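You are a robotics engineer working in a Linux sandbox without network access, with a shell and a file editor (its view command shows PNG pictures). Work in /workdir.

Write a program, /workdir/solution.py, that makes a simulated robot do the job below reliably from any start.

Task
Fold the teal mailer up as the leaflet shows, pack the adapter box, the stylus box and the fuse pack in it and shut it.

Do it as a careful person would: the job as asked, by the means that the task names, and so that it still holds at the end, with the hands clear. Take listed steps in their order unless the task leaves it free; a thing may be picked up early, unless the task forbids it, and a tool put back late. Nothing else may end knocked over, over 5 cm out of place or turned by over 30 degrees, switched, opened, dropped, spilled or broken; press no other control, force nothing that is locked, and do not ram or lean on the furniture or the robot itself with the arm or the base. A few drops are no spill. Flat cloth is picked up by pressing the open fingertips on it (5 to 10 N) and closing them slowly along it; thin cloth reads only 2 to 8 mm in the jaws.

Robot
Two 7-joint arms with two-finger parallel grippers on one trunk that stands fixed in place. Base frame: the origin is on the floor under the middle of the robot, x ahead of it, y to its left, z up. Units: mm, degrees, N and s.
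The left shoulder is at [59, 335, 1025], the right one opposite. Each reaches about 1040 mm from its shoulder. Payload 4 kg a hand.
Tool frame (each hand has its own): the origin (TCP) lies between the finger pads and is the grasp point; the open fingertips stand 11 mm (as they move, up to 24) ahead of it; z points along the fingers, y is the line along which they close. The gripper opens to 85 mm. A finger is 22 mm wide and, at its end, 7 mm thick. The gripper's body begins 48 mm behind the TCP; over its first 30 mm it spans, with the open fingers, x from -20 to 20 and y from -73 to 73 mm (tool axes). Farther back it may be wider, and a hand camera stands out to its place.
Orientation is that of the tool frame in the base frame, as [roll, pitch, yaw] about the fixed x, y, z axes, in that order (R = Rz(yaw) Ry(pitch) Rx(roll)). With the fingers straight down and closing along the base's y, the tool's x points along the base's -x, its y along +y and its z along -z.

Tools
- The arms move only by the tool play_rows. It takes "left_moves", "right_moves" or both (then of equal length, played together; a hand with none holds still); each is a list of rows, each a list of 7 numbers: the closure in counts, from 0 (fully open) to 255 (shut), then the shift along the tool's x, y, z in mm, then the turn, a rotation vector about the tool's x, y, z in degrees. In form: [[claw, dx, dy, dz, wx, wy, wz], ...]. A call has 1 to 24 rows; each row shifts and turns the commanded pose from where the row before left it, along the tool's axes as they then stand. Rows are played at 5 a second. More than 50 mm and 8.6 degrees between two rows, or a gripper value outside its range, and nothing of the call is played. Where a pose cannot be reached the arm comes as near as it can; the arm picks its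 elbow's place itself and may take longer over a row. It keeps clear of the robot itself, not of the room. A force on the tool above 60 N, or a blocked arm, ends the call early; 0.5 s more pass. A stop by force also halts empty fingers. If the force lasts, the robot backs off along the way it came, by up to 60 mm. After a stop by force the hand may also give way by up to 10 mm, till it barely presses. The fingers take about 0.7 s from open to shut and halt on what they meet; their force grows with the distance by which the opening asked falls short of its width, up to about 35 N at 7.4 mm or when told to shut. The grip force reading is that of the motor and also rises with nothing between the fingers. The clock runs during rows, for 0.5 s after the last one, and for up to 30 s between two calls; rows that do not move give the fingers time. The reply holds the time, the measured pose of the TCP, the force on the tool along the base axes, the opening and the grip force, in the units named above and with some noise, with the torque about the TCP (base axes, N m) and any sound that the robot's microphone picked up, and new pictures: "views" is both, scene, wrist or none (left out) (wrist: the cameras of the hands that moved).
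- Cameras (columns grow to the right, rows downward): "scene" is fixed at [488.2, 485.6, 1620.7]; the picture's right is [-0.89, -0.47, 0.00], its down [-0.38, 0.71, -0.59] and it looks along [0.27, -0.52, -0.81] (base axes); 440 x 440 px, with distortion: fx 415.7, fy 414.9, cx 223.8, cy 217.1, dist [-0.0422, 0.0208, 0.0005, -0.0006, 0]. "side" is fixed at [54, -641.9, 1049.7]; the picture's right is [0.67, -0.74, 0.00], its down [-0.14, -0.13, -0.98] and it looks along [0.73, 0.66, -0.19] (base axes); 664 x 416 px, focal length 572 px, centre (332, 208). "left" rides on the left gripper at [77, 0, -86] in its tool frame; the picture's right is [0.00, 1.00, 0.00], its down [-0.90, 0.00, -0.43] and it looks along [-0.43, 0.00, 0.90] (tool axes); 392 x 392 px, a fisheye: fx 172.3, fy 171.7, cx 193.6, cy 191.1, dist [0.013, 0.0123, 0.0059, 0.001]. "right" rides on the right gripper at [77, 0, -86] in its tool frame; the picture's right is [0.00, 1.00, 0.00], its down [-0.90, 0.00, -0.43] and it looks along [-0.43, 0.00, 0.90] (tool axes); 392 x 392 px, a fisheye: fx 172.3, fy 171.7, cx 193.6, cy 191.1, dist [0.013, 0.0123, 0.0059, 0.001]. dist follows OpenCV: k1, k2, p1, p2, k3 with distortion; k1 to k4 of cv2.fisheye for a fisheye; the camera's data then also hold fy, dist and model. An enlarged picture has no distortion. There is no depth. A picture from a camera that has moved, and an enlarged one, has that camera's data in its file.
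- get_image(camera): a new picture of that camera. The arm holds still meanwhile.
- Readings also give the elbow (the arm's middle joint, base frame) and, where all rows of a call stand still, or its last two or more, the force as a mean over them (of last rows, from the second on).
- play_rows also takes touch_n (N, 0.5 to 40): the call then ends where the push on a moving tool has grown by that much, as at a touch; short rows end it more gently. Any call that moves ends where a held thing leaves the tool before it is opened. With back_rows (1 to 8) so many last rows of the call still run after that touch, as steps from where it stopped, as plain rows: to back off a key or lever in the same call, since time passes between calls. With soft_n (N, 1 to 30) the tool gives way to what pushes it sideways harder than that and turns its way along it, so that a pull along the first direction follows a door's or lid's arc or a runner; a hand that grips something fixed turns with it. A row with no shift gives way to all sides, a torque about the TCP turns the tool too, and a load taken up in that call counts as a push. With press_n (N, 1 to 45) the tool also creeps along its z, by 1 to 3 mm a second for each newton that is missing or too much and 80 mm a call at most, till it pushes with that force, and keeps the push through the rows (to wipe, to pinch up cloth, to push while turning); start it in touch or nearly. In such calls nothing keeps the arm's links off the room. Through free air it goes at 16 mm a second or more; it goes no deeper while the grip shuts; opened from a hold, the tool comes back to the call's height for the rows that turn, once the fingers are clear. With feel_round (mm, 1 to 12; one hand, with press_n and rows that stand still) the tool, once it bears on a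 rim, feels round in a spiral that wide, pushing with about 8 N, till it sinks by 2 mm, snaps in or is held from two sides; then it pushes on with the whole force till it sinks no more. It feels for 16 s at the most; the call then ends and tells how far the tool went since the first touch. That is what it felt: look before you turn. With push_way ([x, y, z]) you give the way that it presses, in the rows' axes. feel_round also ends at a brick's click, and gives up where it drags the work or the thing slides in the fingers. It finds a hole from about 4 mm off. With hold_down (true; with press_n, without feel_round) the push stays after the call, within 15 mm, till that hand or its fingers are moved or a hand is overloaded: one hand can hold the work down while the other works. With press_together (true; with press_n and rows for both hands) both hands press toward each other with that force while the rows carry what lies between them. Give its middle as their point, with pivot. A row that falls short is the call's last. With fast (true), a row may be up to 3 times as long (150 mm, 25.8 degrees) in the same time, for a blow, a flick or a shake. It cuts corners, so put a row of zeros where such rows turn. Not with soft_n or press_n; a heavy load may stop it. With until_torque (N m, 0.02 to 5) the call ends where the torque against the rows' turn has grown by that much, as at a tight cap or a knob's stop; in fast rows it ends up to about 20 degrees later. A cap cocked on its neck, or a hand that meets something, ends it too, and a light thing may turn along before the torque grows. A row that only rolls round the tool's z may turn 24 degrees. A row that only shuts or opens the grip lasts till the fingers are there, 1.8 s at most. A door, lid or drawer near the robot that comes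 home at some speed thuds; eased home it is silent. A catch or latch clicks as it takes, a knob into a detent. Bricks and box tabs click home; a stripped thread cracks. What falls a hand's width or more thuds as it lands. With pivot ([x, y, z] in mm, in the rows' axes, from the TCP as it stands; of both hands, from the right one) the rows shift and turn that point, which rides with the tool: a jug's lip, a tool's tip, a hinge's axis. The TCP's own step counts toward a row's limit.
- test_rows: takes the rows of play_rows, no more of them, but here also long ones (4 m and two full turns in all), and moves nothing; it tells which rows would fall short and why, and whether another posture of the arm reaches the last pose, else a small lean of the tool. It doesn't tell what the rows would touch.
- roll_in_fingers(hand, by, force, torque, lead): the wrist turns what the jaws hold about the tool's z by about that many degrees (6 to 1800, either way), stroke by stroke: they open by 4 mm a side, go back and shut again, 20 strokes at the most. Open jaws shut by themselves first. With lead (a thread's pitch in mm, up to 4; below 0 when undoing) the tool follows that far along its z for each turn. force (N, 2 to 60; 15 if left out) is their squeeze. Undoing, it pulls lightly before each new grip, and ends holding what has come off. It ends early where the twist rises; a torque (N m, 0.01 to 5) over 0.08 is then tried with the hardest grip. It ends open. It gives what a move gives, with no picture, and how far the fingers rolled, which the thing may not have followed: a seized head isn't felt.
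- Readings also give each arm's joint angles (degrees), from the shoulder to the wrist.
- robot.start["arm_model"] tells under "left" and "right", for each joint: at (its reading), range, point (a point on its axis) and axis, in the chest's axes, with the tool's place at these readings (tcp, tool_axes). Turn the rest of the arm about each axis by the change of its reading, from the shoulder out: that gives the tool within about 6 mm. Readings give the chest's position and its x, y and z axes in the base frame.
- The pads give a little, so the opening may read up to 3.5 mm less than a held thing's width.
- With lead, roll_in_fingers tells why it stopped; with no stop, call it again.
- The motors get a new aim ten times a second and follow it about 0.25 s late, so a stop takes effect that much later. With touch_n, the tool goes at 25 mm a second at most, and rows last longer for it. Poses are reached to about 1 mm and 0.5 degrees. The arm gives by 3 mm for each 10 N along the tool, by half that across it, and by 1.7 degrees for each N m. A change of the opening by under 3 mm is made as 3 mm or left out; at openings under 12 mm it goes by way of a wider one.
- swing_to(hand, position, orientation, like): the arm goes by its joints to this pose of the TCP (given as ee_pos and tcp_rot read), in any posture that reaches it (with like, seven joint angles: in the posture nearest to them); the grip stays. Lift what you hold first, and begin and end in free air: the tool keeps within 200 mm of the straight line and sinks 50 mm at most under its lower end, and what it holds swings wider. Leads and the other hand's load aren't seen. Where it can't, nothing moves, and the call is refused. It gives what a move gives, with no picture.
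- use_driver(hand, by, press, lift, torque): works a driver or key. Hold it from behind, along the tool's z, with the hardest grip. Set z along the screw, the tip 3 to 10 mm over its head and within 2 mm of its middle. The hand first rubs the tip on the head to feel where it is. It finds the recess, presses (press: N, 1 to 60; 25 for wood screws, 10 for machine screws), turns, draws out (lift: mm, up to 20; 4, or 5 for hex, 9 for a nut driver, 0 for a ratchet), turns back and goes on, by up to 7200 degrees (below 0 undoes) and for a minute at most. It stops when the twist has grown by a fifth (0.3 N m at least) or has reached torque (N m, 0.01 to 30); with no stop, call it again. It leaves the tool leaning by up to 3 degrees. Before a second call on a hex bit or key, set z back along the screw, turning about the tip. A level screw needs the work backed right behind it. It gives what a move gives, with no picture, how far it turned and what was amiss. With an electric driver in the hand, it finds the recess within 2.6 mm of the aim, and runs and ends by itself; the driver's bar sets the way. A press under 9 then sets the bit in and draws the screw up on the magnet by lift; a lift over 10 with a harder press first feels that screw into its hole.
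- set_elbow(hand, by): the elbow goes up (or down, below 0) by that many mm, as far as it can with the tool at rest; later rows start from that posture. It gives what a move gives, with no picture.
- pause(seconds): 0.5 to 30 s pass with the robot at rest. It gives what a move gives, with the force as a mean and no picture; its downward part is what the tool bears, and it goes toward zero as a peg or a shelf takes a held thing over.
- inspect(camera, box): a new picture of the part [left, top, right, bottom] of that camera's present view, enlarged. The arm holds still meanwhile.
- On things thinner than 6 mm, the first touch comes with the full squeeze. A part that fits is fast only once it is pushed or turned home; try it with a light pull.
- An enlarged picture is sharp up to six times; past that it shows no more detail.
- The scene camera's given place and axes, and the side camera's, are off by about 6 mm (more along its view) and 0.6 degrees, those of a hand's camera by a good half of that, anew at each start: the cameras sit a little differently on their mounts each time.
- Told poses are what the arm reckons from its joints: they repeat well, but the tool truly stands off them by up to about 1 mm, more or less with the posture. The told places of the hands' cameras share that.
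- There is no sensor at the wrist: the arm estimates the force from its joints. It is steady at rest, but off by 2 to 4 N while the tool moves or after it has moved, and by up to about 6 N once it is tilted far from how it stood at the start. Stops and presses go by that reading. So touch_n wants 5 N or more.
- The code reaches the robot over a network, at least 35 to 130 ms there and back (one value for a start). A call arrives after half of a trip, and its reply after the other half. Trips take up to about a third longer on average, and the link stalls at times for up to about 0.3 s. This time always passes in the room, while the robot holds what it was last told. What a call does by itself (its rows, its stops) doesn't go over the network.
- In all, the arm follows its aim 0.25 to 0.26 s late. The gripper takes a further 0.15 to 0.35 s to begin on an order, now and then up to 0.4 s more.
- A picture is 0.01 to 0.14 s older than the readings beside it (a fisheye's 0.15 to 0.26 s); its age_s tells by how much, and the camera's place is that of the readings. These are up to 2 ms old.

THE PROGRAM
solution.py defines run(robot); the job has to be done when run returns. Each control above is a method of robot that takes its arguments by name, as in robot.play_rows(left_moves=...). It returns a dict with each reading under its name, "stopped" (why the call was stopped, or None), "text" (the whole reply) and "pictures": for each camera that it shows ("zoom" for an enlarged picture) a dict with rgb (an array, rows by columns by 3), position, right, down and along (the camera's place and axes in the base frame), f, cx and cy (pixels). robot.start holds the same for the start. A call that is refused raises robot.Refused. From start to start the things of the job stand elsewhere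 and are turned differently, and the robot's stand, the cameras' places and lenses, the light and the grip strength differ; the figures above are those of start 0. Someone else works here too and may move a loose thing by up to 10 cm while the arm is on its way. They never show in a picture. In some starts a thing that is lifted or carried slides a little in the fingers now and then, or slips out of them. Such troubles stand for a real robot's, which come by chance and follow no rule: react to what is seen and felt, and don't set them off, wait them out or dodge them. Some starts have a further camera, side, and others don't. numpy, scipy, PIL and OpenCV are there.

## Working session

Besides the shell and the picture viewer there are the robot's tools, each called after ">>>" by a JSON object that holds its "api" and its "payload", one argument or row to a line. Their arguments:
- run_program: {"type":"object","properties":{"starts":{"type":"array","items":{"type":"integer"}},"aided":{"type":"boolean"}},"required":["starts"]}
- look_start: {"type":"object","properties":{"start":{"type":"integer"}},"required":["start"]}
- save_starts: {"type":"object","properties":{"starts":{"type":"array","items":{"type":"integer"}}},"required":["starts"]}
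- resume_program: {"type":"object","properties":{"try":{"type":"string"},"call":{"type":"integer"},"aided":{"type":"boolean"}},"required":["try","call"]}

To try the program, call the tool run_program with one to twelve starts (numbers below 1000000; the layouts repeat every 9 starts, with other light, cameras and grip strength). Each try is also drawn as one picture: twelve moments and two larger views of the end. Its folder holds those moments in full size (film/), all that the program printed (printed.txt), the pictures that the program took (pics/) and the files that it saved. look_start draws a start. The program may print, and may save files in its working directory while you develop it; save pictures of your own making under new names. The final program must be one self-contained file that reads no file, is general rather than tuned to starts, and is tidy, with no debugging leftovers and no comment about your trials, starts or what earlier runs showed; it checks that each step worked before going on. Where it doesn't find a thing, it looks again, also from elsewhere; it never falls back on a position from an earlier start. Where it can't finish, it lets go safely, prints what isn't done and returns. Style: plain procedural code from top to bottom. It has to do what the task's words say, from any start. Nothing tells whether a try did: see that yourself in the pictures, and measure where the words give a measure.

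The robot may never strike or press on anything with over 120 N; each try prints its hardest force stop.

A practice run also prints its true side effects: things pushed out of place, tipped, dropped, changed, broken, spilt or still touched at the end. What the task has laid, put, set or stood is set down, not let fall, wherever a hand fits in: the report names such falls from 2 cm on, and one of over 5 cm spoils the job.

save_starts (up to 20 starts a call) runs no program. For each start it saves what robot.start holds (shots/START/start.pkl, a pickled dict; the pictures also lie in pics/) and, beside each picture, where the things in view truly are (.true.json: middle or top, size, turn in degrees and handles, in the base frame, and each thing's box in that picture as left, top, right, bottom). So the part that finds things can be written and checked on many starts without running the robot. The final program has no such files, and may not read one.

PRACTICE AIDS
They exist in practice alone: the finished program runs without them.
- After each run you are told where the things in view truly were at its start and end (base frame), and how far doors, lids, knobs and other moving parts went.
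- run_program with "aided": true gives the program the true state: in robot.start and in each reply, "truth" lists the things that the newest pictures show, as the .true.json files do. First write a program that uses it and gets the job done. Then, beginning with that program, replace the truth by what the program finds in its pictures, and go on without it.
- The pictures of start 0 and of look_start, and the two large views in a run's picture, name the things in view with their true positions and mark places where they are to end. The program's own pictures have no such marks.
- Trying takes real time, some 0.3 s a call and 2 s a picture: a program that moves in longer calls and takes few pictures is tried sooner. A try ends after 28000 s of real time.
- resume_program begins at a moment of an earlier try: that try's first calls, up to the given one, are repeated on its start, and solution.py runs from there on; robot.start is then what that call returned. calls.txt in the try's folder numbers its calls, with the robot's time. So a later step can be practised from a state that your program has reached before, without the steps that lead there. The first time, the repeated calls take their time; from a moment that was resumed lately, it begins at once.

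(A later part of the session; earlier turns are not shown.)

```bash
cd /workdir; cat f/c_steps.py | head -420
```

```text
# ---------------------------------------------------------------- holding the mailer, and repeating a step

HOLDS = {   # u, v toward the hand's own side, z, azimuth, lean, camera on the upper side, opening, force
    'lid': (165, 40, 2, -55, 40, 1, 85, 35),
    'side panel': (0, 146, 2, -90, 45, 1, 74, 45),
    'bottom, wide': (4, 35, 2, 0, 28, 1, 60, 40),
    'bottom': (4, 22, 2, 0, 28, 1, 45, 40),
    'bottom, narrow': (4, 42, 2, 0, 26, 1, 0, 40),
    'front rim': (-63, 55, 63, 0, 10, -1, 40, 20),
    'side rim': (-12, 110, 60.5, -90, 18, -1, 50, 30),
}


def hold_way(s, place):
    u, v, height, azimuth, lean, upper, gap, _ = HOLDS[place]
    z, x = aim(azimuth * s, lean)
    tip, behind = np.array([u, v * s, height]), -unit([z[0], z[1], 0])
    return [tool_pose(tip + 12 * behind * (up > 50) + up * UP, z, upper * x, gap, corner=-UP) for up in (98, 28, 7, 0)]


def hold(s, place):
    """Press the mailer down with the fingertips, and keep pressing."""
    if S.hold == (s, place):
        return
    for _ in range(TRIES):
        release()
        way = hold_way(s, place)
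        enter(s, way)
        move(s, way[:1])
        if glance() > 10:
            continue
        way = hold_way(s, place)
        move(s, way[:3])
        move(s, way[3:], mm=3)
        S.hold = s, place
        move(s, way[3:] * 5, press_n=HOLDS[place][-1], push_way=(-UP @ way[3][1]).tolist(), hold_down=True)
        if glance() < 10:
            return
    raise Blocked('the mailer does not lie still')


def release():
    if S.hold:
        s, S.hold = S.hold[0], None
        move(s, [shifted(S.aim[s], up=50)])
        S.aim[s] = measured(s)
        watch(s)


def recover():
    """After a stop: put down what is carried and get both hands off the work."""
    for _ in range(TRIES):
        try:
            if S.carried:
                put_down()
            for s in set(free_hands()) - S.watching:
                back_off(s)
                watch(s)
            return release()
        except Blocked as trouble:
            print('Stopped while backing off:', trouble)


def repeat(what, done, act, expected=None, items=(), nearly=lambda: False):
    """Do a step until it is seen to be done, or nearly so after a second try.  It should leave hinges at the `expected`
    angles, and may move `items`."""
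    for tried in range(TRIES + 1):
        if done() or tried > 1 and nearly():
            return
        if tried == TRIES:
            raise Unfinished(what)
        try:
            act()
            watch_all()
        except Blocked as trouble:
            print(f'Stopped while trying to {what}: {trouble}')
            recover()
        look(expected or {})
        find_items(items)


def part(s, name):
    return f'{HAND[s]} {name}'


def fold(name, angle, least, act, also=None):
    """Fold a part, which should then stay at about `angle` and must stay at `least`; `also` tells what else it turns."""
    repeat(f'fold the {name}', lambda: S.angle[name] >= least, act, {name: angle, **(also or {})},
           nearly=lambda: S.angle[name] >= least - 6)


# ---------------------------------------------------------------- laying the blank at the table's edge

def on_table(point):
    """A point's distance from the table's front edge, and its place along that edge."""
    return (np.asarray(point) - S.edge) @ turn(UP, S.edge_yaw)[:, :2]


def lies_square():
    """Whether the blank lies along the edge with its front wall overhanging, and the table's height has been felt."""
    return S.felt and 60 < on_table(S.origin)[0] < 102 and abs(S.yaw - S.edge_yaw) < 5


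def table_point(depth, along):
    return np.r_[(S.edge + turn(UP, S.edge_yaw) @ [depth, along, 0])[:2], S.origin[2]]


def landing(start):
    return table_point(*start), (34, 32), S.edge_yaw


def square_way():
    """How two fingertips push the side panels' edges: +1 for the rear edges or -1 for the front ones, where each starts
    (clear of the items if it can) and how far from the table's edge both end."""
    c, sn = cos_sin(S.yaw - S.edge_yaw)
    depth, drift = on_table(S.origin)[0], 96 * abs(sn) + 4       # turning it also shifts it by `drift`
    rear = 1 if depth - drift > 64 else -1
    goal = min(np.clip(590 - S.edge[0], 68, 95), depth - drift) if rear > 0 else max(106, depth + drift)
    end = goal + rear * 55.4
    middle, along = on_table(to_base([48.4 * rear, 0, 0]))

    def start_at(aside):
        clear = middle - aside * sn / c + rear * (16 + 11 * abs(sn / c))
        return rear * max(rear * clear, rear * end + 6), along + aside

    def crowded(start):
        return any(overlap(landing(start), outline_of(name)) for name in ITEMS)

    return rear, {s: min((start_at(s * aside) for aside in (182, 165, 195)), key=crowded) for s in SIDES}, end


def push_square():
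    release()
    make_room(lambda: [landing(start) for start in square_way()[1].values()])
    rear, starts, end = square_way()
    far = rear * max(rear * depth for depth, _ in starts.values())

    def finger(s, depth, height):
        z, x = aim(S.edge_yaw - S.yaw - 90 * s, 10)
        point = table_point(rear * min(rear * depth, rear * starts[s][0]), starts[s][1])
        return tool_pose(to_mailer(point) + (height + 1.9) * UP, z, -x, 0)

    def both(depth, height):
        return {s: finger(s, depth, height) for s in SIDES}

    for s in SIDES:
        enter(s, [finger(s, far, 10), finger(s, end, 0)])
    play([both(far, 60), both(far, 26)])
    if glance(SIDES) > 8 or play([both(far, 8)], mm=5, touch_n=12):
        return
    if rear > 0:
        feel_table([both(far, height) for height in range(-1, -14, -2)])
    play([both(far, 0.4)] * 2, mm=3)
    play([both(depth, 0.4) for depth in np.linspace(far, end, int(abs(far - end) / 7) + 2)[1:]])
    play([both(end + 4 * rear, height) for height in (5, 60)])


def feel_table(goals):
    """Lower both hands' shut fingertips until they press a little, and take the table's height from where they stop."""
    for goal in goals:
        play([goal] * 3, mm=3)
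        if min(force(s)[2] for s in SIDES) > 6:
            break
    heights = [position[2] + axes[2, 2] * tip_ahead(0) - abs(axes[2, 0]) * 11 for position, axes, _ in map(measured, SIDES)]
    if min(force(s)[2] for s in SIDES) > 4 and np.ptp(heights) < 2.4:
        S.felt = True
        set_table_height(np.mean(heights))


def lay_square():
    repeat('lay the blank at the edge of the table', lies_square, push_square, items=ITEMS)


def work_zones(s):
    """The parts of the table that the fingers come down on while folding, when hand s starts."""
    return [(to_base([0, 0, 0]), (124, 564), S.yaw), (to_base([178, 140 * s, 0]), (56, 76), S.yaw)]


# ---------------------------------------------------------------- folding

def lift_edge(s, pad, radius, top, depth, sink):
    """Lift a flat panel's free edge by friction: an open finger presses on the card's cut edge and follows its arc.

    pad(d, height) is the pose with the pad d mm past the edge.
    """
    move(s, [pad(-14, 60), pad(-9, 20), pad(-7, 6)])
    move(s, [pad(-5.5, -sink)] * 2, mm=3)
    for _ in range(4):
        move(s, [pad(depth, -sink)], mm=3)
        lag = -s * (to_mailer(S.aim[s][0]) - to_mailer(measured(s)[0]))[1]
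        if lag > 4.3:
            break
        depth += max(2, 2 * (5 - lag))

    def on_arc(angle, push, up=0):
        c, sn = cos_sin(angle)
        return pad(depth - (1 - push) * lag + radius * (1 - c) - 1.5 * sn, radius * sn - sink + up)

    angles = [angle for angle in (3, 6, 10, 14, 19, 25, 32, 40, 48, 56) if angle < top - 3] + [top] * 9
    move(s, [on_arc(angle, np.interp(angle, [25, 48, 60], [1, 0.6, 0.4])) for angle in angles])
    move(s, [on_arc(top, -1.5, 5), on_arc(top, -4, 5)])


def wing_pad(s, v, height, tilt=3, gap=85, opening=None):
    z, x = aim(0, 15)
    tilted = turn(U, -tilt * s)
    return tool_pose([173, s * v, height], tilted @ z, tilted @ x, gap, s * V, -UP, opening)


def on_wing(s, angle, radius, gap, opening=None):
    c, sn = cos_sin(angle)
    return wing_pad(s, 81.5 + radius * c + 1.5 * sn, 1.5 + radius * sn - 1.5 * c, 35, gap, opening)


def about_back_hinge(pose, angles):
    hinge, axis = to_base([51.5, 0, 1.5]), turn(UP, S.yaw) @ -V
    return [(hinge + turn(axis, angle) @ (pose[0] - hinge), turn(axis, angle) @ pose[1], pose[2]) for angle in angles]


def lift_lid(s):
    """Pinch a wing and swing the lid up by it, so that the lid stays high enough for a finger to pass under."""
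    hold(-s, 'lid')
    pinch = on_wing(s, 55, 25, 3, opening=0)
    enter(s, [wing_pad(s, 165, 60), wing_pad(s, 130, 0), *about_back_hinge(pinch, (0, 30, 60, 90, 45))])
    if S.angle[part(s, 'lid wing')] < 17:
        lift_edge(s, lambda depth, height: wing_pad(s, 135 - depth, height), 53.5, 54, depth=7, sink=0.3)
    move(s, [wing_pad(s, v, height, 35, 50) for v, height in ((146, 50), (144, 7), (132, 7))])
    move(s, [on_wing(s, 33, 42, 50), on_wing(s, 45, 33, 50), on_wing(s, 55, 25, 50)], mm=6)
    move(s, [on_wing(s, 55, 25, 30)] * 2 + [on_wing(s, 55, 25, 12)] * 2 + [pinch] * 4)
    if gap_of(s) < 1.2:
        move(s, [shifted(pinch, opening=35)] * 3 + [shifted(pinch, back=60, opening=35)])
        return
    S.angle[part(s, 'lid wing')] = 55
    release()
    glance()
    hold(-s, 'side panel')
    move(s, about_back_hinge(pinch, [*range(6, 91, 6), *range(82, 43, -8)]))
    loose = shifted(S.aim[s], opening=35)
    move(s, [loose] * 3 + [shifted(loose, back=60), shifted(loose, back=60, left=70 * s)])


def side_stick(s, u, v, height, heading, dip):
    """Shut fingers that point in from the side."""
    c, sn = cos_sin(heading)
    level, down = cos_sin(dip)
    return tool_pose([u, s * v, height], [sn * level, -s * c * level, -down], np.array([c, s * sn, 0]), 0, corner=-U)


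def on_back_wall(s, angle):
    c, sn = cos_sin(angle)
    over = ramp(angle, 90, 120)
    height = 1.5 + 47 * sn - 2.5 * c + 4 * ramp(angle, 90, 140)
    return side_stick(s, 51.5 + 47 * c + 2.5 * sn, 55 - 35 * over, height, -10, 28 + 22 * over)


def fold_back_wall(s):
    hold(-s, 'side panel')
    at = lambda *places: [side_stick(s, *place) for place in places]
    under = at((150, 215, 110, 20, 27), (172, 170, 46, 20, 27), (172, 65, 42, 20, 27))
    upright = at((115, 62, 42, 8, 26), (80, 55, 43, -5, 26), (60, 55, 44, -10, 28))
    over = [on_back_wall(s, angle) for angle in (*range(90, 139, 6), 147, 156, 163, 168)]
    away = [on_back_wall(s, angle) for angle in range(158, 87, -10)]
    away += at((80, 55, 44, -10, 28), (95, 170, 70, -10, 28), (95, 220, 120, -10, 28))
    enter(s, under + upright + over + away)
    move(s, under)
    move(s, upright, mm=10)
    move(s, over)
    dwell(6)
    move(s, away)


def front_stick(s, u, height, lean=45):
    return tool_pose([u, -45 * s, height], aim(-15 * s, lean)[0], s * V, 0)


def on_front_wall(s, angle):
    c, sn = cos_sin(angle)
    return front_stick(s, -51.5 - 47 * c - 7.5 * sn, 1.5 + 47 * sn - 7.5 * c, 45 - 12 * ramp(angle, 90, 130))


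def fold_front_wall(s):
    """Shut fingers come up from below the table's edge, under the overhanging wall."""
    lay_square()
    hold(-s, 'side panel')
    under = [front_stick(s, u, height) for u, height in ((-150, 30), (-145, -14), (-106, -26))]
    over = [front_stick(s, -106, height) for height in (-18, -10, -2, 4, 8)]
    over += [on_front_wall(s, angle) for angle in (*range(26, 139, 8), 147, 155, 160, 165)]
    away = [on_front_wall(s, angle) for angle in range(158, 79, -11)] + [front_stick(s, -100, 80)]
    enter(s, under + over + away)
    move(s, under)
    move(s, over)
    dwell(6)
    move(s, away)


EAR_WAYS = {    # tip of the inner finger: outward of the ear's hinge, inward of the wall, opening
    1: ((70, -30, 32), (32, -30, 32), (32, -5, 32), (27, 12, 32), (14, 25, 32), (0, 28, 32), (-14, 24, 32),
        (-23, 21, 32), (-24, 12, 22)),
    -1: ((70, -26, 34), (38, -26, 34), (38, -5, 34), (33, 10, 34), (22, 23, 34), (8, 29, 34), (-4, 29, 34),
         (-14, 25, 30), (-18, 15, 19), (-19, 8, 10)),
}


def at_ear(s, end, wall, outward, inward, gap):
    heading, dip, height = (18, 23, 28 + 12 * ramp(outward, 10, 70)) if end > 0 else (0, 58, 22)
    c, sn = cos_sin(wall)
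    along, inside = np.array([end * c, 0, sn]), np.array([-end * sn, 0, c])
    (ahead, aside), (level, down) = cos_sin(heading), cos_sin(dip)
    tip = [end * 51.5, s * (90 + outward), 1.5] + inside * inward + along * height
    return tool_pose(tip, (-s * V * ahead - inside * aside) * level - along * down, along if end > 0 else s * V, gap,
                     finger=inside)


def fold_ear(s, end, place):
    """One finger sweeps the ear round while the other backs its wall; `end` is +1 at the back, -1 at the front."""
    hold(-s, place)
    way = [at_ear(s, end, 85 if k < 3 else 89, *tip) for k, tip in enumerate(EAR_WAYS[end])]
    come = [shifted(way[0], up=60, back=40), *way[:2]]
    away = way[7:4:-1] + [shifted(way[5], up=10, back=60), shifted(way[5], up=50, back=70, left=50 * s)]
    enter(s, come + way[2:] + away)
    move(s, come)
    move(s, way[2:] + way[-1:] * (14 if end > 0 else 2), mm=10)
    move(s, away, mm=20)


def side_pad(s, v, height, tilt, gap, u, lean, finger=-1):
    """Fingers that close across a side wall, placed by the inner (-1) or the outer (+1) pad."""
    z, x = aim(0, lean)
    tilted = turn(U, -s * tilt)
    return tool_pose([u, s * v, height], tilted @ z, tilted @ x, gap, finger * s * V, -UP if lean else None)


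def side_end_height(s):
    return place_point(part(s, 'inner wall'), [0, 224 * s, 1.5])[2]


def lift_side(s, place):
    hold(-s, place)
    pad = lambda depth, height: side_pad(s, 224 - depth, height, 3, 85, -27, 0, finger=1)
    enter(s, [pad(-14, 60), pad(0, 0), pad(40, 60)])
    lift_edge(s, pad, 64, 64, depth=6, sink=1.5)


def roll_side(s, place):
    """Raise the side wall, roll its inner half over the ears and press it down until its tabs click into the slots."""
    hold(-s, place)
    at = lambda *places: [side_pad(s, *place) for place in places]
    twice = lambda poses: [pose for pose in poses for _ in range(2)]
    arc = lambda angle, radius, *rest: (93.5 + radius * cos_sin(angle)[0], 1.5 + radius * cos_sin(angle)[1], *rest)
    if S.angle[part(s, 'outer wall')] < 35:
        come = at((245, 60, 35, 0, 0, 0), (243, 7, 35, 0, 0, 0), (212, 7, 35, 0, 0, 0))
        upright = at(arc(8, 116, 35, 0, 0, 0), arc(15, 114, 35, 0, 0, 4), arc(25, 112, 35, 0, 0, 8),
                     arc(35, 110, 35, 0, 0, 12), arc(50, 108, 32, 20, 0, 16), arc(65, 108, 28, 40, 0, 22),
                     arc(80, 106, 25, 58, 0, 28), arc(95, 103, 25, 58, 2, 32))
        flat = at((68, 94, 25, 56, 4, 35), (58, 82, 25, 50, 6, 35), (56, 70, 25, 45, 8, 35))
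    else:
        come = at((95, 135, 25, 85, 2, 35), (85, 100, 25, 85, 2, 35))
        upright = at((70, 84, 25, 85, 4, 35))
        flat = at((62, 80, 25, 66, 6, 35), (58, 76, 25, 52, 6, 35), (56, 70, 25, 45, 8, 35))
    down = at((57, 56, 21, 42, 10, 35), (59, 42, 16, 38, 12, 35), (63, 31, 11, 33, 14, 35))
    across = at((70, 28, 7, 26, 15, 35), (77, 28, 3, 19, 16, 35))
    shut = at((81, 29, 1, 19, 16, 35), (86, 32, 0, 9, 16, 35), (86, 32, 0, 9, 16, 35))
    home = at((88, 18, -2, 9, 18, 35), *[(89.5, height, -3, 9, 20, 35) for height in (4, -4, -8, -12, -16)])
    enter(s, come + upright + flat + down + across + shut + home + [shifted(home[1], back=70)])
    S.heard.clear()
    move(s, come)
    move(s, upright, mm=15)
    move(s, twice(flat), mm=10)
    move(s, twice(down), mm=8)
    move(s, twice(across), mm=5)
    move(s, twice(shut), mm=4)
    move(s, home[:2], mm=4)
    for pose in home[2:]:
        move(s, [pose], mm=3)
        if force(s)[2] > (26 if clicked() else 36):
            break
    rest = measured(s)
    move(s, [rest] + [shifted(rest, opening=28)] * 3 + [shifted(rest, back=70, opening=28)])


def clicked():
    return any('click' in sound for sound in S.heard)


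def fold_side(s, place):
    outer, top, inner = (part(s, name) for name in ('outer wall', 'wall top', 'inner wall'))
    locked = {outer: 89.7, top: 93, inner: 86.3, part(s, 'back ear'): 89.3, part(s, 'front ear'): 89.3}
    stands = lambda: S.angle[outer] > 80 and S.angle[top] + S.angle[inner] > 160
    repeat(f'lift the {HAND[s]} side panel', lambda: side_end_height(s) > 17, lambda: lift_side(s, place), {inner: 24})
    repeat(f'lock the {HAND[s]} side wall', lambda: stands() and clicked(), lambda: roll_side(s, place),
           {'front wall': 89, 'back wall': 88, outer: 90, top: 93, inner: 86}, nearly=stands)
    S.angle.update(locked)
    S.locked.update(locked)


def wing_stick(s, u, v, height=122):
    level, down = cos_sin(20)
    return tool_pose([u, s * v, height], [0, -s * level, -down], UP, 0)


def flatten_wing(s):
    """Press the pinched wing back flat, out of the side wall's way."""
    hold(-s, 'front rim')
    outside = wing_stick(s, 10, 200, 150)
    enter(s, [outside, wing_stick(s, 66, 112), outside])
    move(s, [outside, wing_stick(s, 15, 112)])
    move(s, [wing_stick(s, 66, 112)] * 6, mm=8)
    move(s, [wing_stick(s, 25, 112), outside])


def fold_box():
    lay_square()
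    s = S.first = -1 if S.origin[1] >= 0 else 1
    wing = part(s, 'lid wing')
    make_room(lambda: work_zones(s))
    repeat('lift the lid', lambda: S.angle['back wall'] + S.angle['lid'] / 2 > 26, lambda: lift_lid(s),
           {'back wall': 32, wing: 28})
    fold('back wall', 86, 82, lambda: fold_back_wall(s), {part(side, 'back ear'): -12 for side in SIDES})
    fold('front wall', 86, 82, lambda: fold_front_wall(s), {part(side, 'front ear'): -11 for side in SIDES})
    for side, place in ((s, 'bottom, wide'), (-s, 'bottom')):
```

```bash
cd /workdir; sed -n 420,760p f/c_steps.py
```

```text
    for side, place in ((s, 'bottom, wide'), (-s, 'bottom')):
        fold(part(side, 'back ear'), 88, 80, lambda: fold_ear(side, 1, place), {'back wall': 86})
        fold(part(side, 'front ear'), 88, 80, lambda: fold_ear(side, -1, place), {'front wall': 86})
    fold_side(-s, 'bottom, narrow')
    repeat(f'flatten the {wing}', lambda: S.angle[wing] < 12, lambda: flatten_wing(s), {wing: -3})
    fold_side(s, 'front rim')
    S.angle.update({'front wall': 89.6, 'back wall': 89.4})
    S.locked.update(('front wall', 'back wall'))
    release()


# ---------------------------------------------------------------- packing

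SLOTS = {'adapter box': 1, 'stylus box': -1, 'fuse pack': 0}       # side of the box that each one goes to


def overlap(first, second):
    """Whether two rectangles (centre, size, yaw) on the table overlap."""
    shapes = [(tuple(map(float, centre[:2])), tuple(map(float, size)), float(yaw)) for centre, size, yaw in (first, second)]
    return cv2.rotatedRectangleIntersection(*shapes)[0] != cv2.INTERSECT_NONE


def outline_of(name):
    centre, yaw = S.item[name]
    return centre, ITEMS[name], yaw


def others(name):
    return [outline_of(other) for other in S.item if other != name]


def side_of(name):
    return 1 if to_mailer(S.item[name][0])[1] > 0 else -1


def item_pose(centre, azimuth, lean, height, width, opening):
    """Fingers over a point, the camera toward `azimuth` (base frame) and the tips leaning away from the camera."""
    z, x = aim(azimuth - S.yaw + 180, lean)
    tip = np.r_[to_mailer(centre)[:2], height + 11 * abs(cos_sin(lean)[1])]
    return tool_pose(tip, z, -x, width, opening=opening)


def fingers_fit(name, azimuth, width):
    """Whether the opened fingers clear the neighbours when they come down on both sides of an item."""
    zone = S.item[name][0], (30, width + 46), azimuth
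    return not any(overlap(zone, other) for other in others(name))


def pick_up(s, name, azimuth, lean, width, depth):
    """Look closely at an item from above, take it and lift it.  Tells whether it is in the fingers."""
    centre, yaw = S.item[name]
    move(s, [item_pose(centre, azimuth, lean, 90, width, 85)])
    if not see_item(s, name, centre, 1.15):
        return False
    moved, turned = S.item[name][0] - centre, wrap(S.item[name][1] - yaw, 180)
    if np.linalg.norm(moved) > 15 or abs(turned) > 15:
        return False
    at = lambda height, opening: item_pose(centre + moved, azimuth + turned, lean, height, width, opening)
    opening = min(85, width + 18)
    move(s, [at(60, opening), at(24, opening)])
    if move(s, [at(depth, opening)], mm=5, touch_n=12):
        if S.aim[s][0][2] > at(depth + 7, opening)[0][2]:      # a finger has met the item, not the table
            move(s, [at(60, opening)])
            return False
        depth += 3
    move(s, [at(depth, width - 8)] * 3)
    if not width - 5 < gap_of(s) < width + 2:
        move(s, [at(depth, opening)] * 3 + [at(60, opening)])
        return False
    S.carried = s, name
    move(s, [at(depth + 24, width - 8)], mm=12)
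    return True


def set_down(s, pose, opening):
    """Lower what the hand carries until it stands, at most to the given pose, and open the fingers."""
    move(s, [pose], mm=4, touch_n=8)
    S.carried = None
    move(s, [shifted(S.aim[s], opening=opening)] * 3)


def put_down():
    """After a stop with an item in hand: stand it on the table beside the box, unless it has already slipped out."""
    s, name = S.carried
    if gap_of(s) > ITEMS[name][1] - 5:
        u, v, height = to_mailer(S.aim[s][0])
        if u < 100 and abs(v) < 160:
            raised = shifted(S.aim[s], up=max(0, 112 - height))
            move(s, [raised, shifted(raised, left=215 * s - v)])
        set_down(s, shifted(S.aim[s], up=S.origin[2] + 18 - S.aim[s][0][2]), min(85, gap_of(s) + 12))
    S.carried = None


def relocate(name, spot, yaw, via=()):
    """Take an item in whichever grip suits the arm and stand it at `spot`, its long side along `yaw`."""
    s = side_of(name)
    centre, now = S.item[name]
    change = wrap(yaw - now, 180)
    choices = []
    for quarter in range(4):
        azimuth, width = now + 90 * quarter, ITEMS[name][1 - quarter % 2]
        for lean in (7, -15, -25):
            inward = cos_sin(azimuth - S.yaw)[1] * s < -0.6          # the camera would sweep the raised lid
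            if fingers_fit(name, azimuth, width) and not (inward and via):
                at = lambda point, turned, height: item_pose(point, azimuth + turned, lean, height, width, width - 8)
                carry = [at(point, change * (k + 1) / (len(via) + 1), 27) for k, point in enumerate((*via, spot))]
                way = [at(centre, 0, 90), at(centre, 0, 3), *carry, at(spot, change, 1)]
                room = max([room for room, _ in postures(s, round_trip(s, way))], default=-90)
                choices.append((min(room, 20) - 0.1 * abs(lean) - 0.1 * width, azimuth, lean, width, way))
    if not choices:
        raise Blocked(f'no room for the fingers beside the {name}')
    _, azimuth, lean, width, way = max(choices, key=lambda choice: choice[0])
    enter(s, way)
    if pick_up(s, name, azimuth, lean, width, 3):
        move(s, way[2:-1] + [shifted(way[-1], up=12)])
        set_down(s, way[-1], min(85, width + 14))
        S.item[name] = spot, yaw
        move(s, [shifted(S.aim[s], up=85)])


def clear_away(name, zones):
    """Stand an item at the nearest bare place outside the given rectangles and clear of the blank."""
    release()
    look_from(VIEWS[0])
    picture = take_picture(side_of(name))
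    watch_all()
    taken = zones + work_zones(1) + work_zones(-1) + others(name) + [(to_base([78, 0, 0]), (400, 290), S.yaw)]
    for step in sorted(grid(np.arange(-120, 181, 12), np.arange(-120, 121, 12), 0).reshape(-1, 3), key=np.linalg.norm):
        spot = S.item[name][0] + step
        around = spot, np.add(ITEMS[name], (16, 50)), S.yaw + 90
        if not any(overlap(around, shape) for shape in taken) and is_bare(picture, around, outline_of(name)):
            return relocate(name, spot, S.yaw + 90)
    raise Blocked(f'no bare place for the {name}')


def make_room(zones):
    """Move away every item that lies in one of the rectangles zones()."""
    for name in ITEMS:
        repeat(f'move the {name} out of the way', lambda: not any(overlap(outline_of(name), zone) for zone in zones()),
               lambda: clear_away(name, zones()), items=[name])


def in_box(u, v, height, width, opening):
    return item_pose(to_base([u, v, 0]), S.yaw + 180, 7, height, width, opening)


def packing_way(name):
    """Azimuth of the grip, and the poses that take an item round the lid to the box's side with the camera turning
    from outward, by way of ahead, to the robot."""
    s, (centre, yaw), width = side_of(name), S.item[name], ITEMS[name][1]
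    azimuth = wrap(yaw - 70 * s, 180) + 70 * s
    u, v, _ = to_mailer(centre)
    at = lambda u, v, azimuth, height: item_pose(to_base([u, v * s, 0]), azimuth, 7, height, width, width - 8)
    return azimuth, [item_pose(centre, azimuth, 7, 90, width, 85), item_pose(centre, azimuth, 7, 3, width, width),
                     at(u, max(250, s * v), azimuth, 30), at(-10, 250, S.yaw, 30), at(-10, 250, S.yaw - 90 * s, 30),
                     at(-10, 170, S.yaw - 160 * s, 88), in_box(3, 24 * SLOTS[name], 88, width, width - 8),
                     in_box(3, 24 * SLOTS[name], 5, width, width - 8)]


def easy_to_pack(name):
    s = side_of(name)
    azimuth, way = packing_way(name)
    rooms = [room for room, _ in postures(s, round_trip(s, way))]
    return fingers_fit(name, azimuth, ITEMS[name][1]) and max(rooms, default=-90) > 8


def fetch(name):
    """Bring an item that the hand cannot take upright to where a side panel has lain."""
    s = side_of(name)
    u, v, _ = to_mailer(S.item[name][0])
    relocate(name, to_base([-5, 215 * s, 0]), S.yaw + 90, via=[to_base([u, s * max(240, s * v), 0])])


def put_in(name):
    s, slot, width = side_of(name), SLOTS[name], ITEMS[name][1]
    azimuth, way = packing_way(name)
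    depth = 2.5 if slot else 6.5            # the middle one is taken higher, so that the fingers pass its neighbours
    enter(s, way)
    if not pick_up(s, name, azimuth, 7, width, depth):
        return
    move(s, way[2:-2])
    glance()
    move(s, [in_box(3, 24 * slot, 88, width, width - 8)])
    if move(s, [in_box(3, 24 * slot, 40, width, width - 8)], mm=5, touch_n=10):
        raise Blocked(f'the {name} has met the rim')
    set_down(s, in_box(3, 24 * slot, depth + (2 if slot else 6), width, width - 8), width + 6)
    S.item[name] = to_base([3, (55 if slot else 0) * slot, 3]), S.yaw
    move(s, [in_box(3, 22 * slot, 32, width, width + 6)])
    if slot:                                # shut fingers slide it to the side wall, where the open hand has no room
        beside = slot * (7.5 - width / 2)
        move(s, [in_box(3, beside, 30, 0, 0)] * 5 + [in_box(3, beside, 7, 0, 0)], mm=10)
        move(s, [in_box(3, v * slot, height, 0, 0) for v, height in ((19, 7), (14, 8), (10, 30))], mm=8)
    move(s, [shifted(S.aim[s], up=70)])


def is_packed(name):
    u, v, _ = to_mailer(S.item[name][0])
    return abs(u) < 40 and abs(v) < 75


def pack(name):
    repeat(f'pack the {name}', lambda: is_packed(name), lambda: (put_in if easy_to_pack(name) else fetch)(name), items=[name])


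# ---------------------------------------------------------------- shutting the lid

def at_tuck(s, angle, gap, v=56, u=51, opening=None):
    c, sn = cos_sin(angle)
    along = np.array([-sn, 0, c])
    return tool_pose([u, s * v, 164] + 38 * along, -s * V - 0.15 * along, along, gap, opening=opening)


def fold_tuck(s):
    """Pinch the tuck flap from the side and roll it over."""
    hold(-s, 'front rim')
    now = max(0, S.angle['tuck flap'])
    hinge = place_point('lid', [214, 0, 1.5])[0]
    come = [at_tuck(s, now, 40, 170, hinge), at_tuck(s, now, 40, u=hinge)]
    over = [at_tuck(s, angle, 3, opening=0) for angle in (*np.arange(now, 121, 8), 124)]
    away = [at_tuck(s, angle, 3, opening=0) for angle in range(116, 70, -8)]
    away += [at_tuck(s, 74, 26)] * 3 + [at_tuck(s, 74, 26, 180)]
    enter(s, come + over + away)
    move(s, come + [at_tuck(s, now, 3, u=hinge, opening=0)] * 4)
    move(s, over)
    dwell(3)
    move(s, away)


def on_raised_wing(s, angle):
    c, sn = cos_sin(angle)
    return wing_stick(s, 53 - max(0, S.angle['lid'] - 3) - 42 * sn + 12 * c, 85.3 + 42 * c + 1.5 * sn)


def fold_wing(s):
    hold(-s, 'front rim')
    come = [wing_stick(s, 85, 200, 150), wing_stick(s, 85, 125)]
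    over = [on_raised_wing(s, angle) for angle in (*range(0, 153, 8), 156, 158)]
    away = [on_raised_wing(s, angle) for angle in range(148, 80, -12)] + [wing_stick(s, 10, 200, 150)]
    enter(s, come + over + away)
    move(s, come + over)
    dwell(5)
    move(s, away)


def on_lid(angle, radius, off=1.5):
    """A point `off` over the lid's middle plane, `radius` from its hinge, when it is `angle` from upright."""
    c, sn = cos_sin(angle)
    return np.array([51.5 - radius * sn + off * c, 0, 64.5 + radius * c + off * sn])


def at_lid(s, angle, radius, lean, gap=85, off=1.5):
    return tool_pose(on_lid(angle, radius, off) + 15 * s * V, aim(0, lean)[0], s * V, gap, finger=U)


def lid_clamp(s, angle, tuck):
    """One fingertip on the lid and the other on the tuck flap, which it bends to `tuck`."""
    c, sn = cos_sin(angle + tuck)
    span = on_lid(angle, 66) - on_lid(angle, 99.5, 0) - [-30 * sn + 1.5 * c, 0, 30 * c + 1.5 * sn]
    return at_lid(s, angle, 66, np.degrees(np.arctan2(span[2], span[0])), np.linalg.norm(span))


def lower_lid(s, home):
    """Tip the lid with one finger and draw the tuck flap in with the other, so that it passes inside the front wall."""
    start = np.clip(S.angle['lid'] - 6, 0, 46)
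    tipped = lambda angle, **options: at_lid(s, angle, 84 - angle * 18 / 52, -10 * ramp(angle, 24, 52), **options)
    come = [shifted(tipped(start, off=15), back=65), tipped(start, off=14)]
    tip = [tipped(angle) for angle in (*np.arange(start, 49, 8), 52)]
    clamp = [tipped(52, gap=60)] * 3 + [lid_clamp(s, 52, tuck) for tuck in (72, 82, 92, 102, 110, 117) for _ in range(2)]
    lower = [lid_clamp(s, angle, tuck) for angle, tuck in ((55, 117), (58, 117), (61, 116), (64, 114), (68, 110))]
    loosen = [at_lid(s, 68, 66, lean, gap) for lean, gap in ((20, 48), (16, 56), (12, 64), (10, 70))]
    enter(s, come + tip + clamp + lower + loosen + home)
    move(s, come)
    rest = force(s)
    for first in range(0, len(tip), 3):
        move(s, tip[first:first + 3])
        if np.linalg.norm(force(s) - rest) > 12:
            S.snagged = True
            move(s, [shifted(S.aim[s], back=60)])
            raise Blocked('a wing has caught on a side wall')
    move(s, clamp)
    move(s, lower)
    move(s, loosen)


def press_lid(s):
    if S.snagged:
        S.snagged = False
        for side in SIDES:
            fold_wing(side)
            watch(side)
    hold(-s, 'side rim')
    home = [at_lid(s, angle, 70, lean, 70) for angle, lean in ((74, 0), (80, -6), (86, -8))]
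    if S.angle['lid'] < 72:
        lower_lid(s, home)
    else:
        enter(s, home)
        move(s, [shifted(home[0], up=40)])
    move(s, home)
    move(s, [at_lid(s, angle, 70, -8, 70) for angle in (90, 92)], mm=2.5)
    dwell(3)
    move(s, [at_lid(s, 90, 70, -8, 70, off=60)])
    watch(s)
    release()


def shut_box():
    s, S.snagged = S.first, False
    fold('tuck flap', 69, 60, lambda: fold_tuck(s))
    for side in (s, -s):
        fold(part(side, 'lid wing'), 87, 84, lambda: fold_wing(side))
    repeat('shut the lid', lambda: S.angle['lid'] > 85, lambda: press_lid(-s), {'lid': 90, 'tuck flap': 89},
           nearly=lambda: S.angle['lid'] > 80)


# ---------------------------------------------------------------- the job

def run(robot):
    begin(robot)
    to_do = ['fold the mailer', *(f'pack the {name}' for name in ITEMS), 'shut the mailer']
    try:
        survey()
        fold_box()
        to_do.pop(0)
        for name in ITEMS:
            pack(name)
            to_do.pop(0)
        shut_box()
        print('The mailer is folded, packed and shut.')
    except (Unfinished, Blocked, robot.Refused) as trouble:
        print(f'Gave up at: {trouble}.  Not done: {", ".join(to_do)}.')
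        recover()
```

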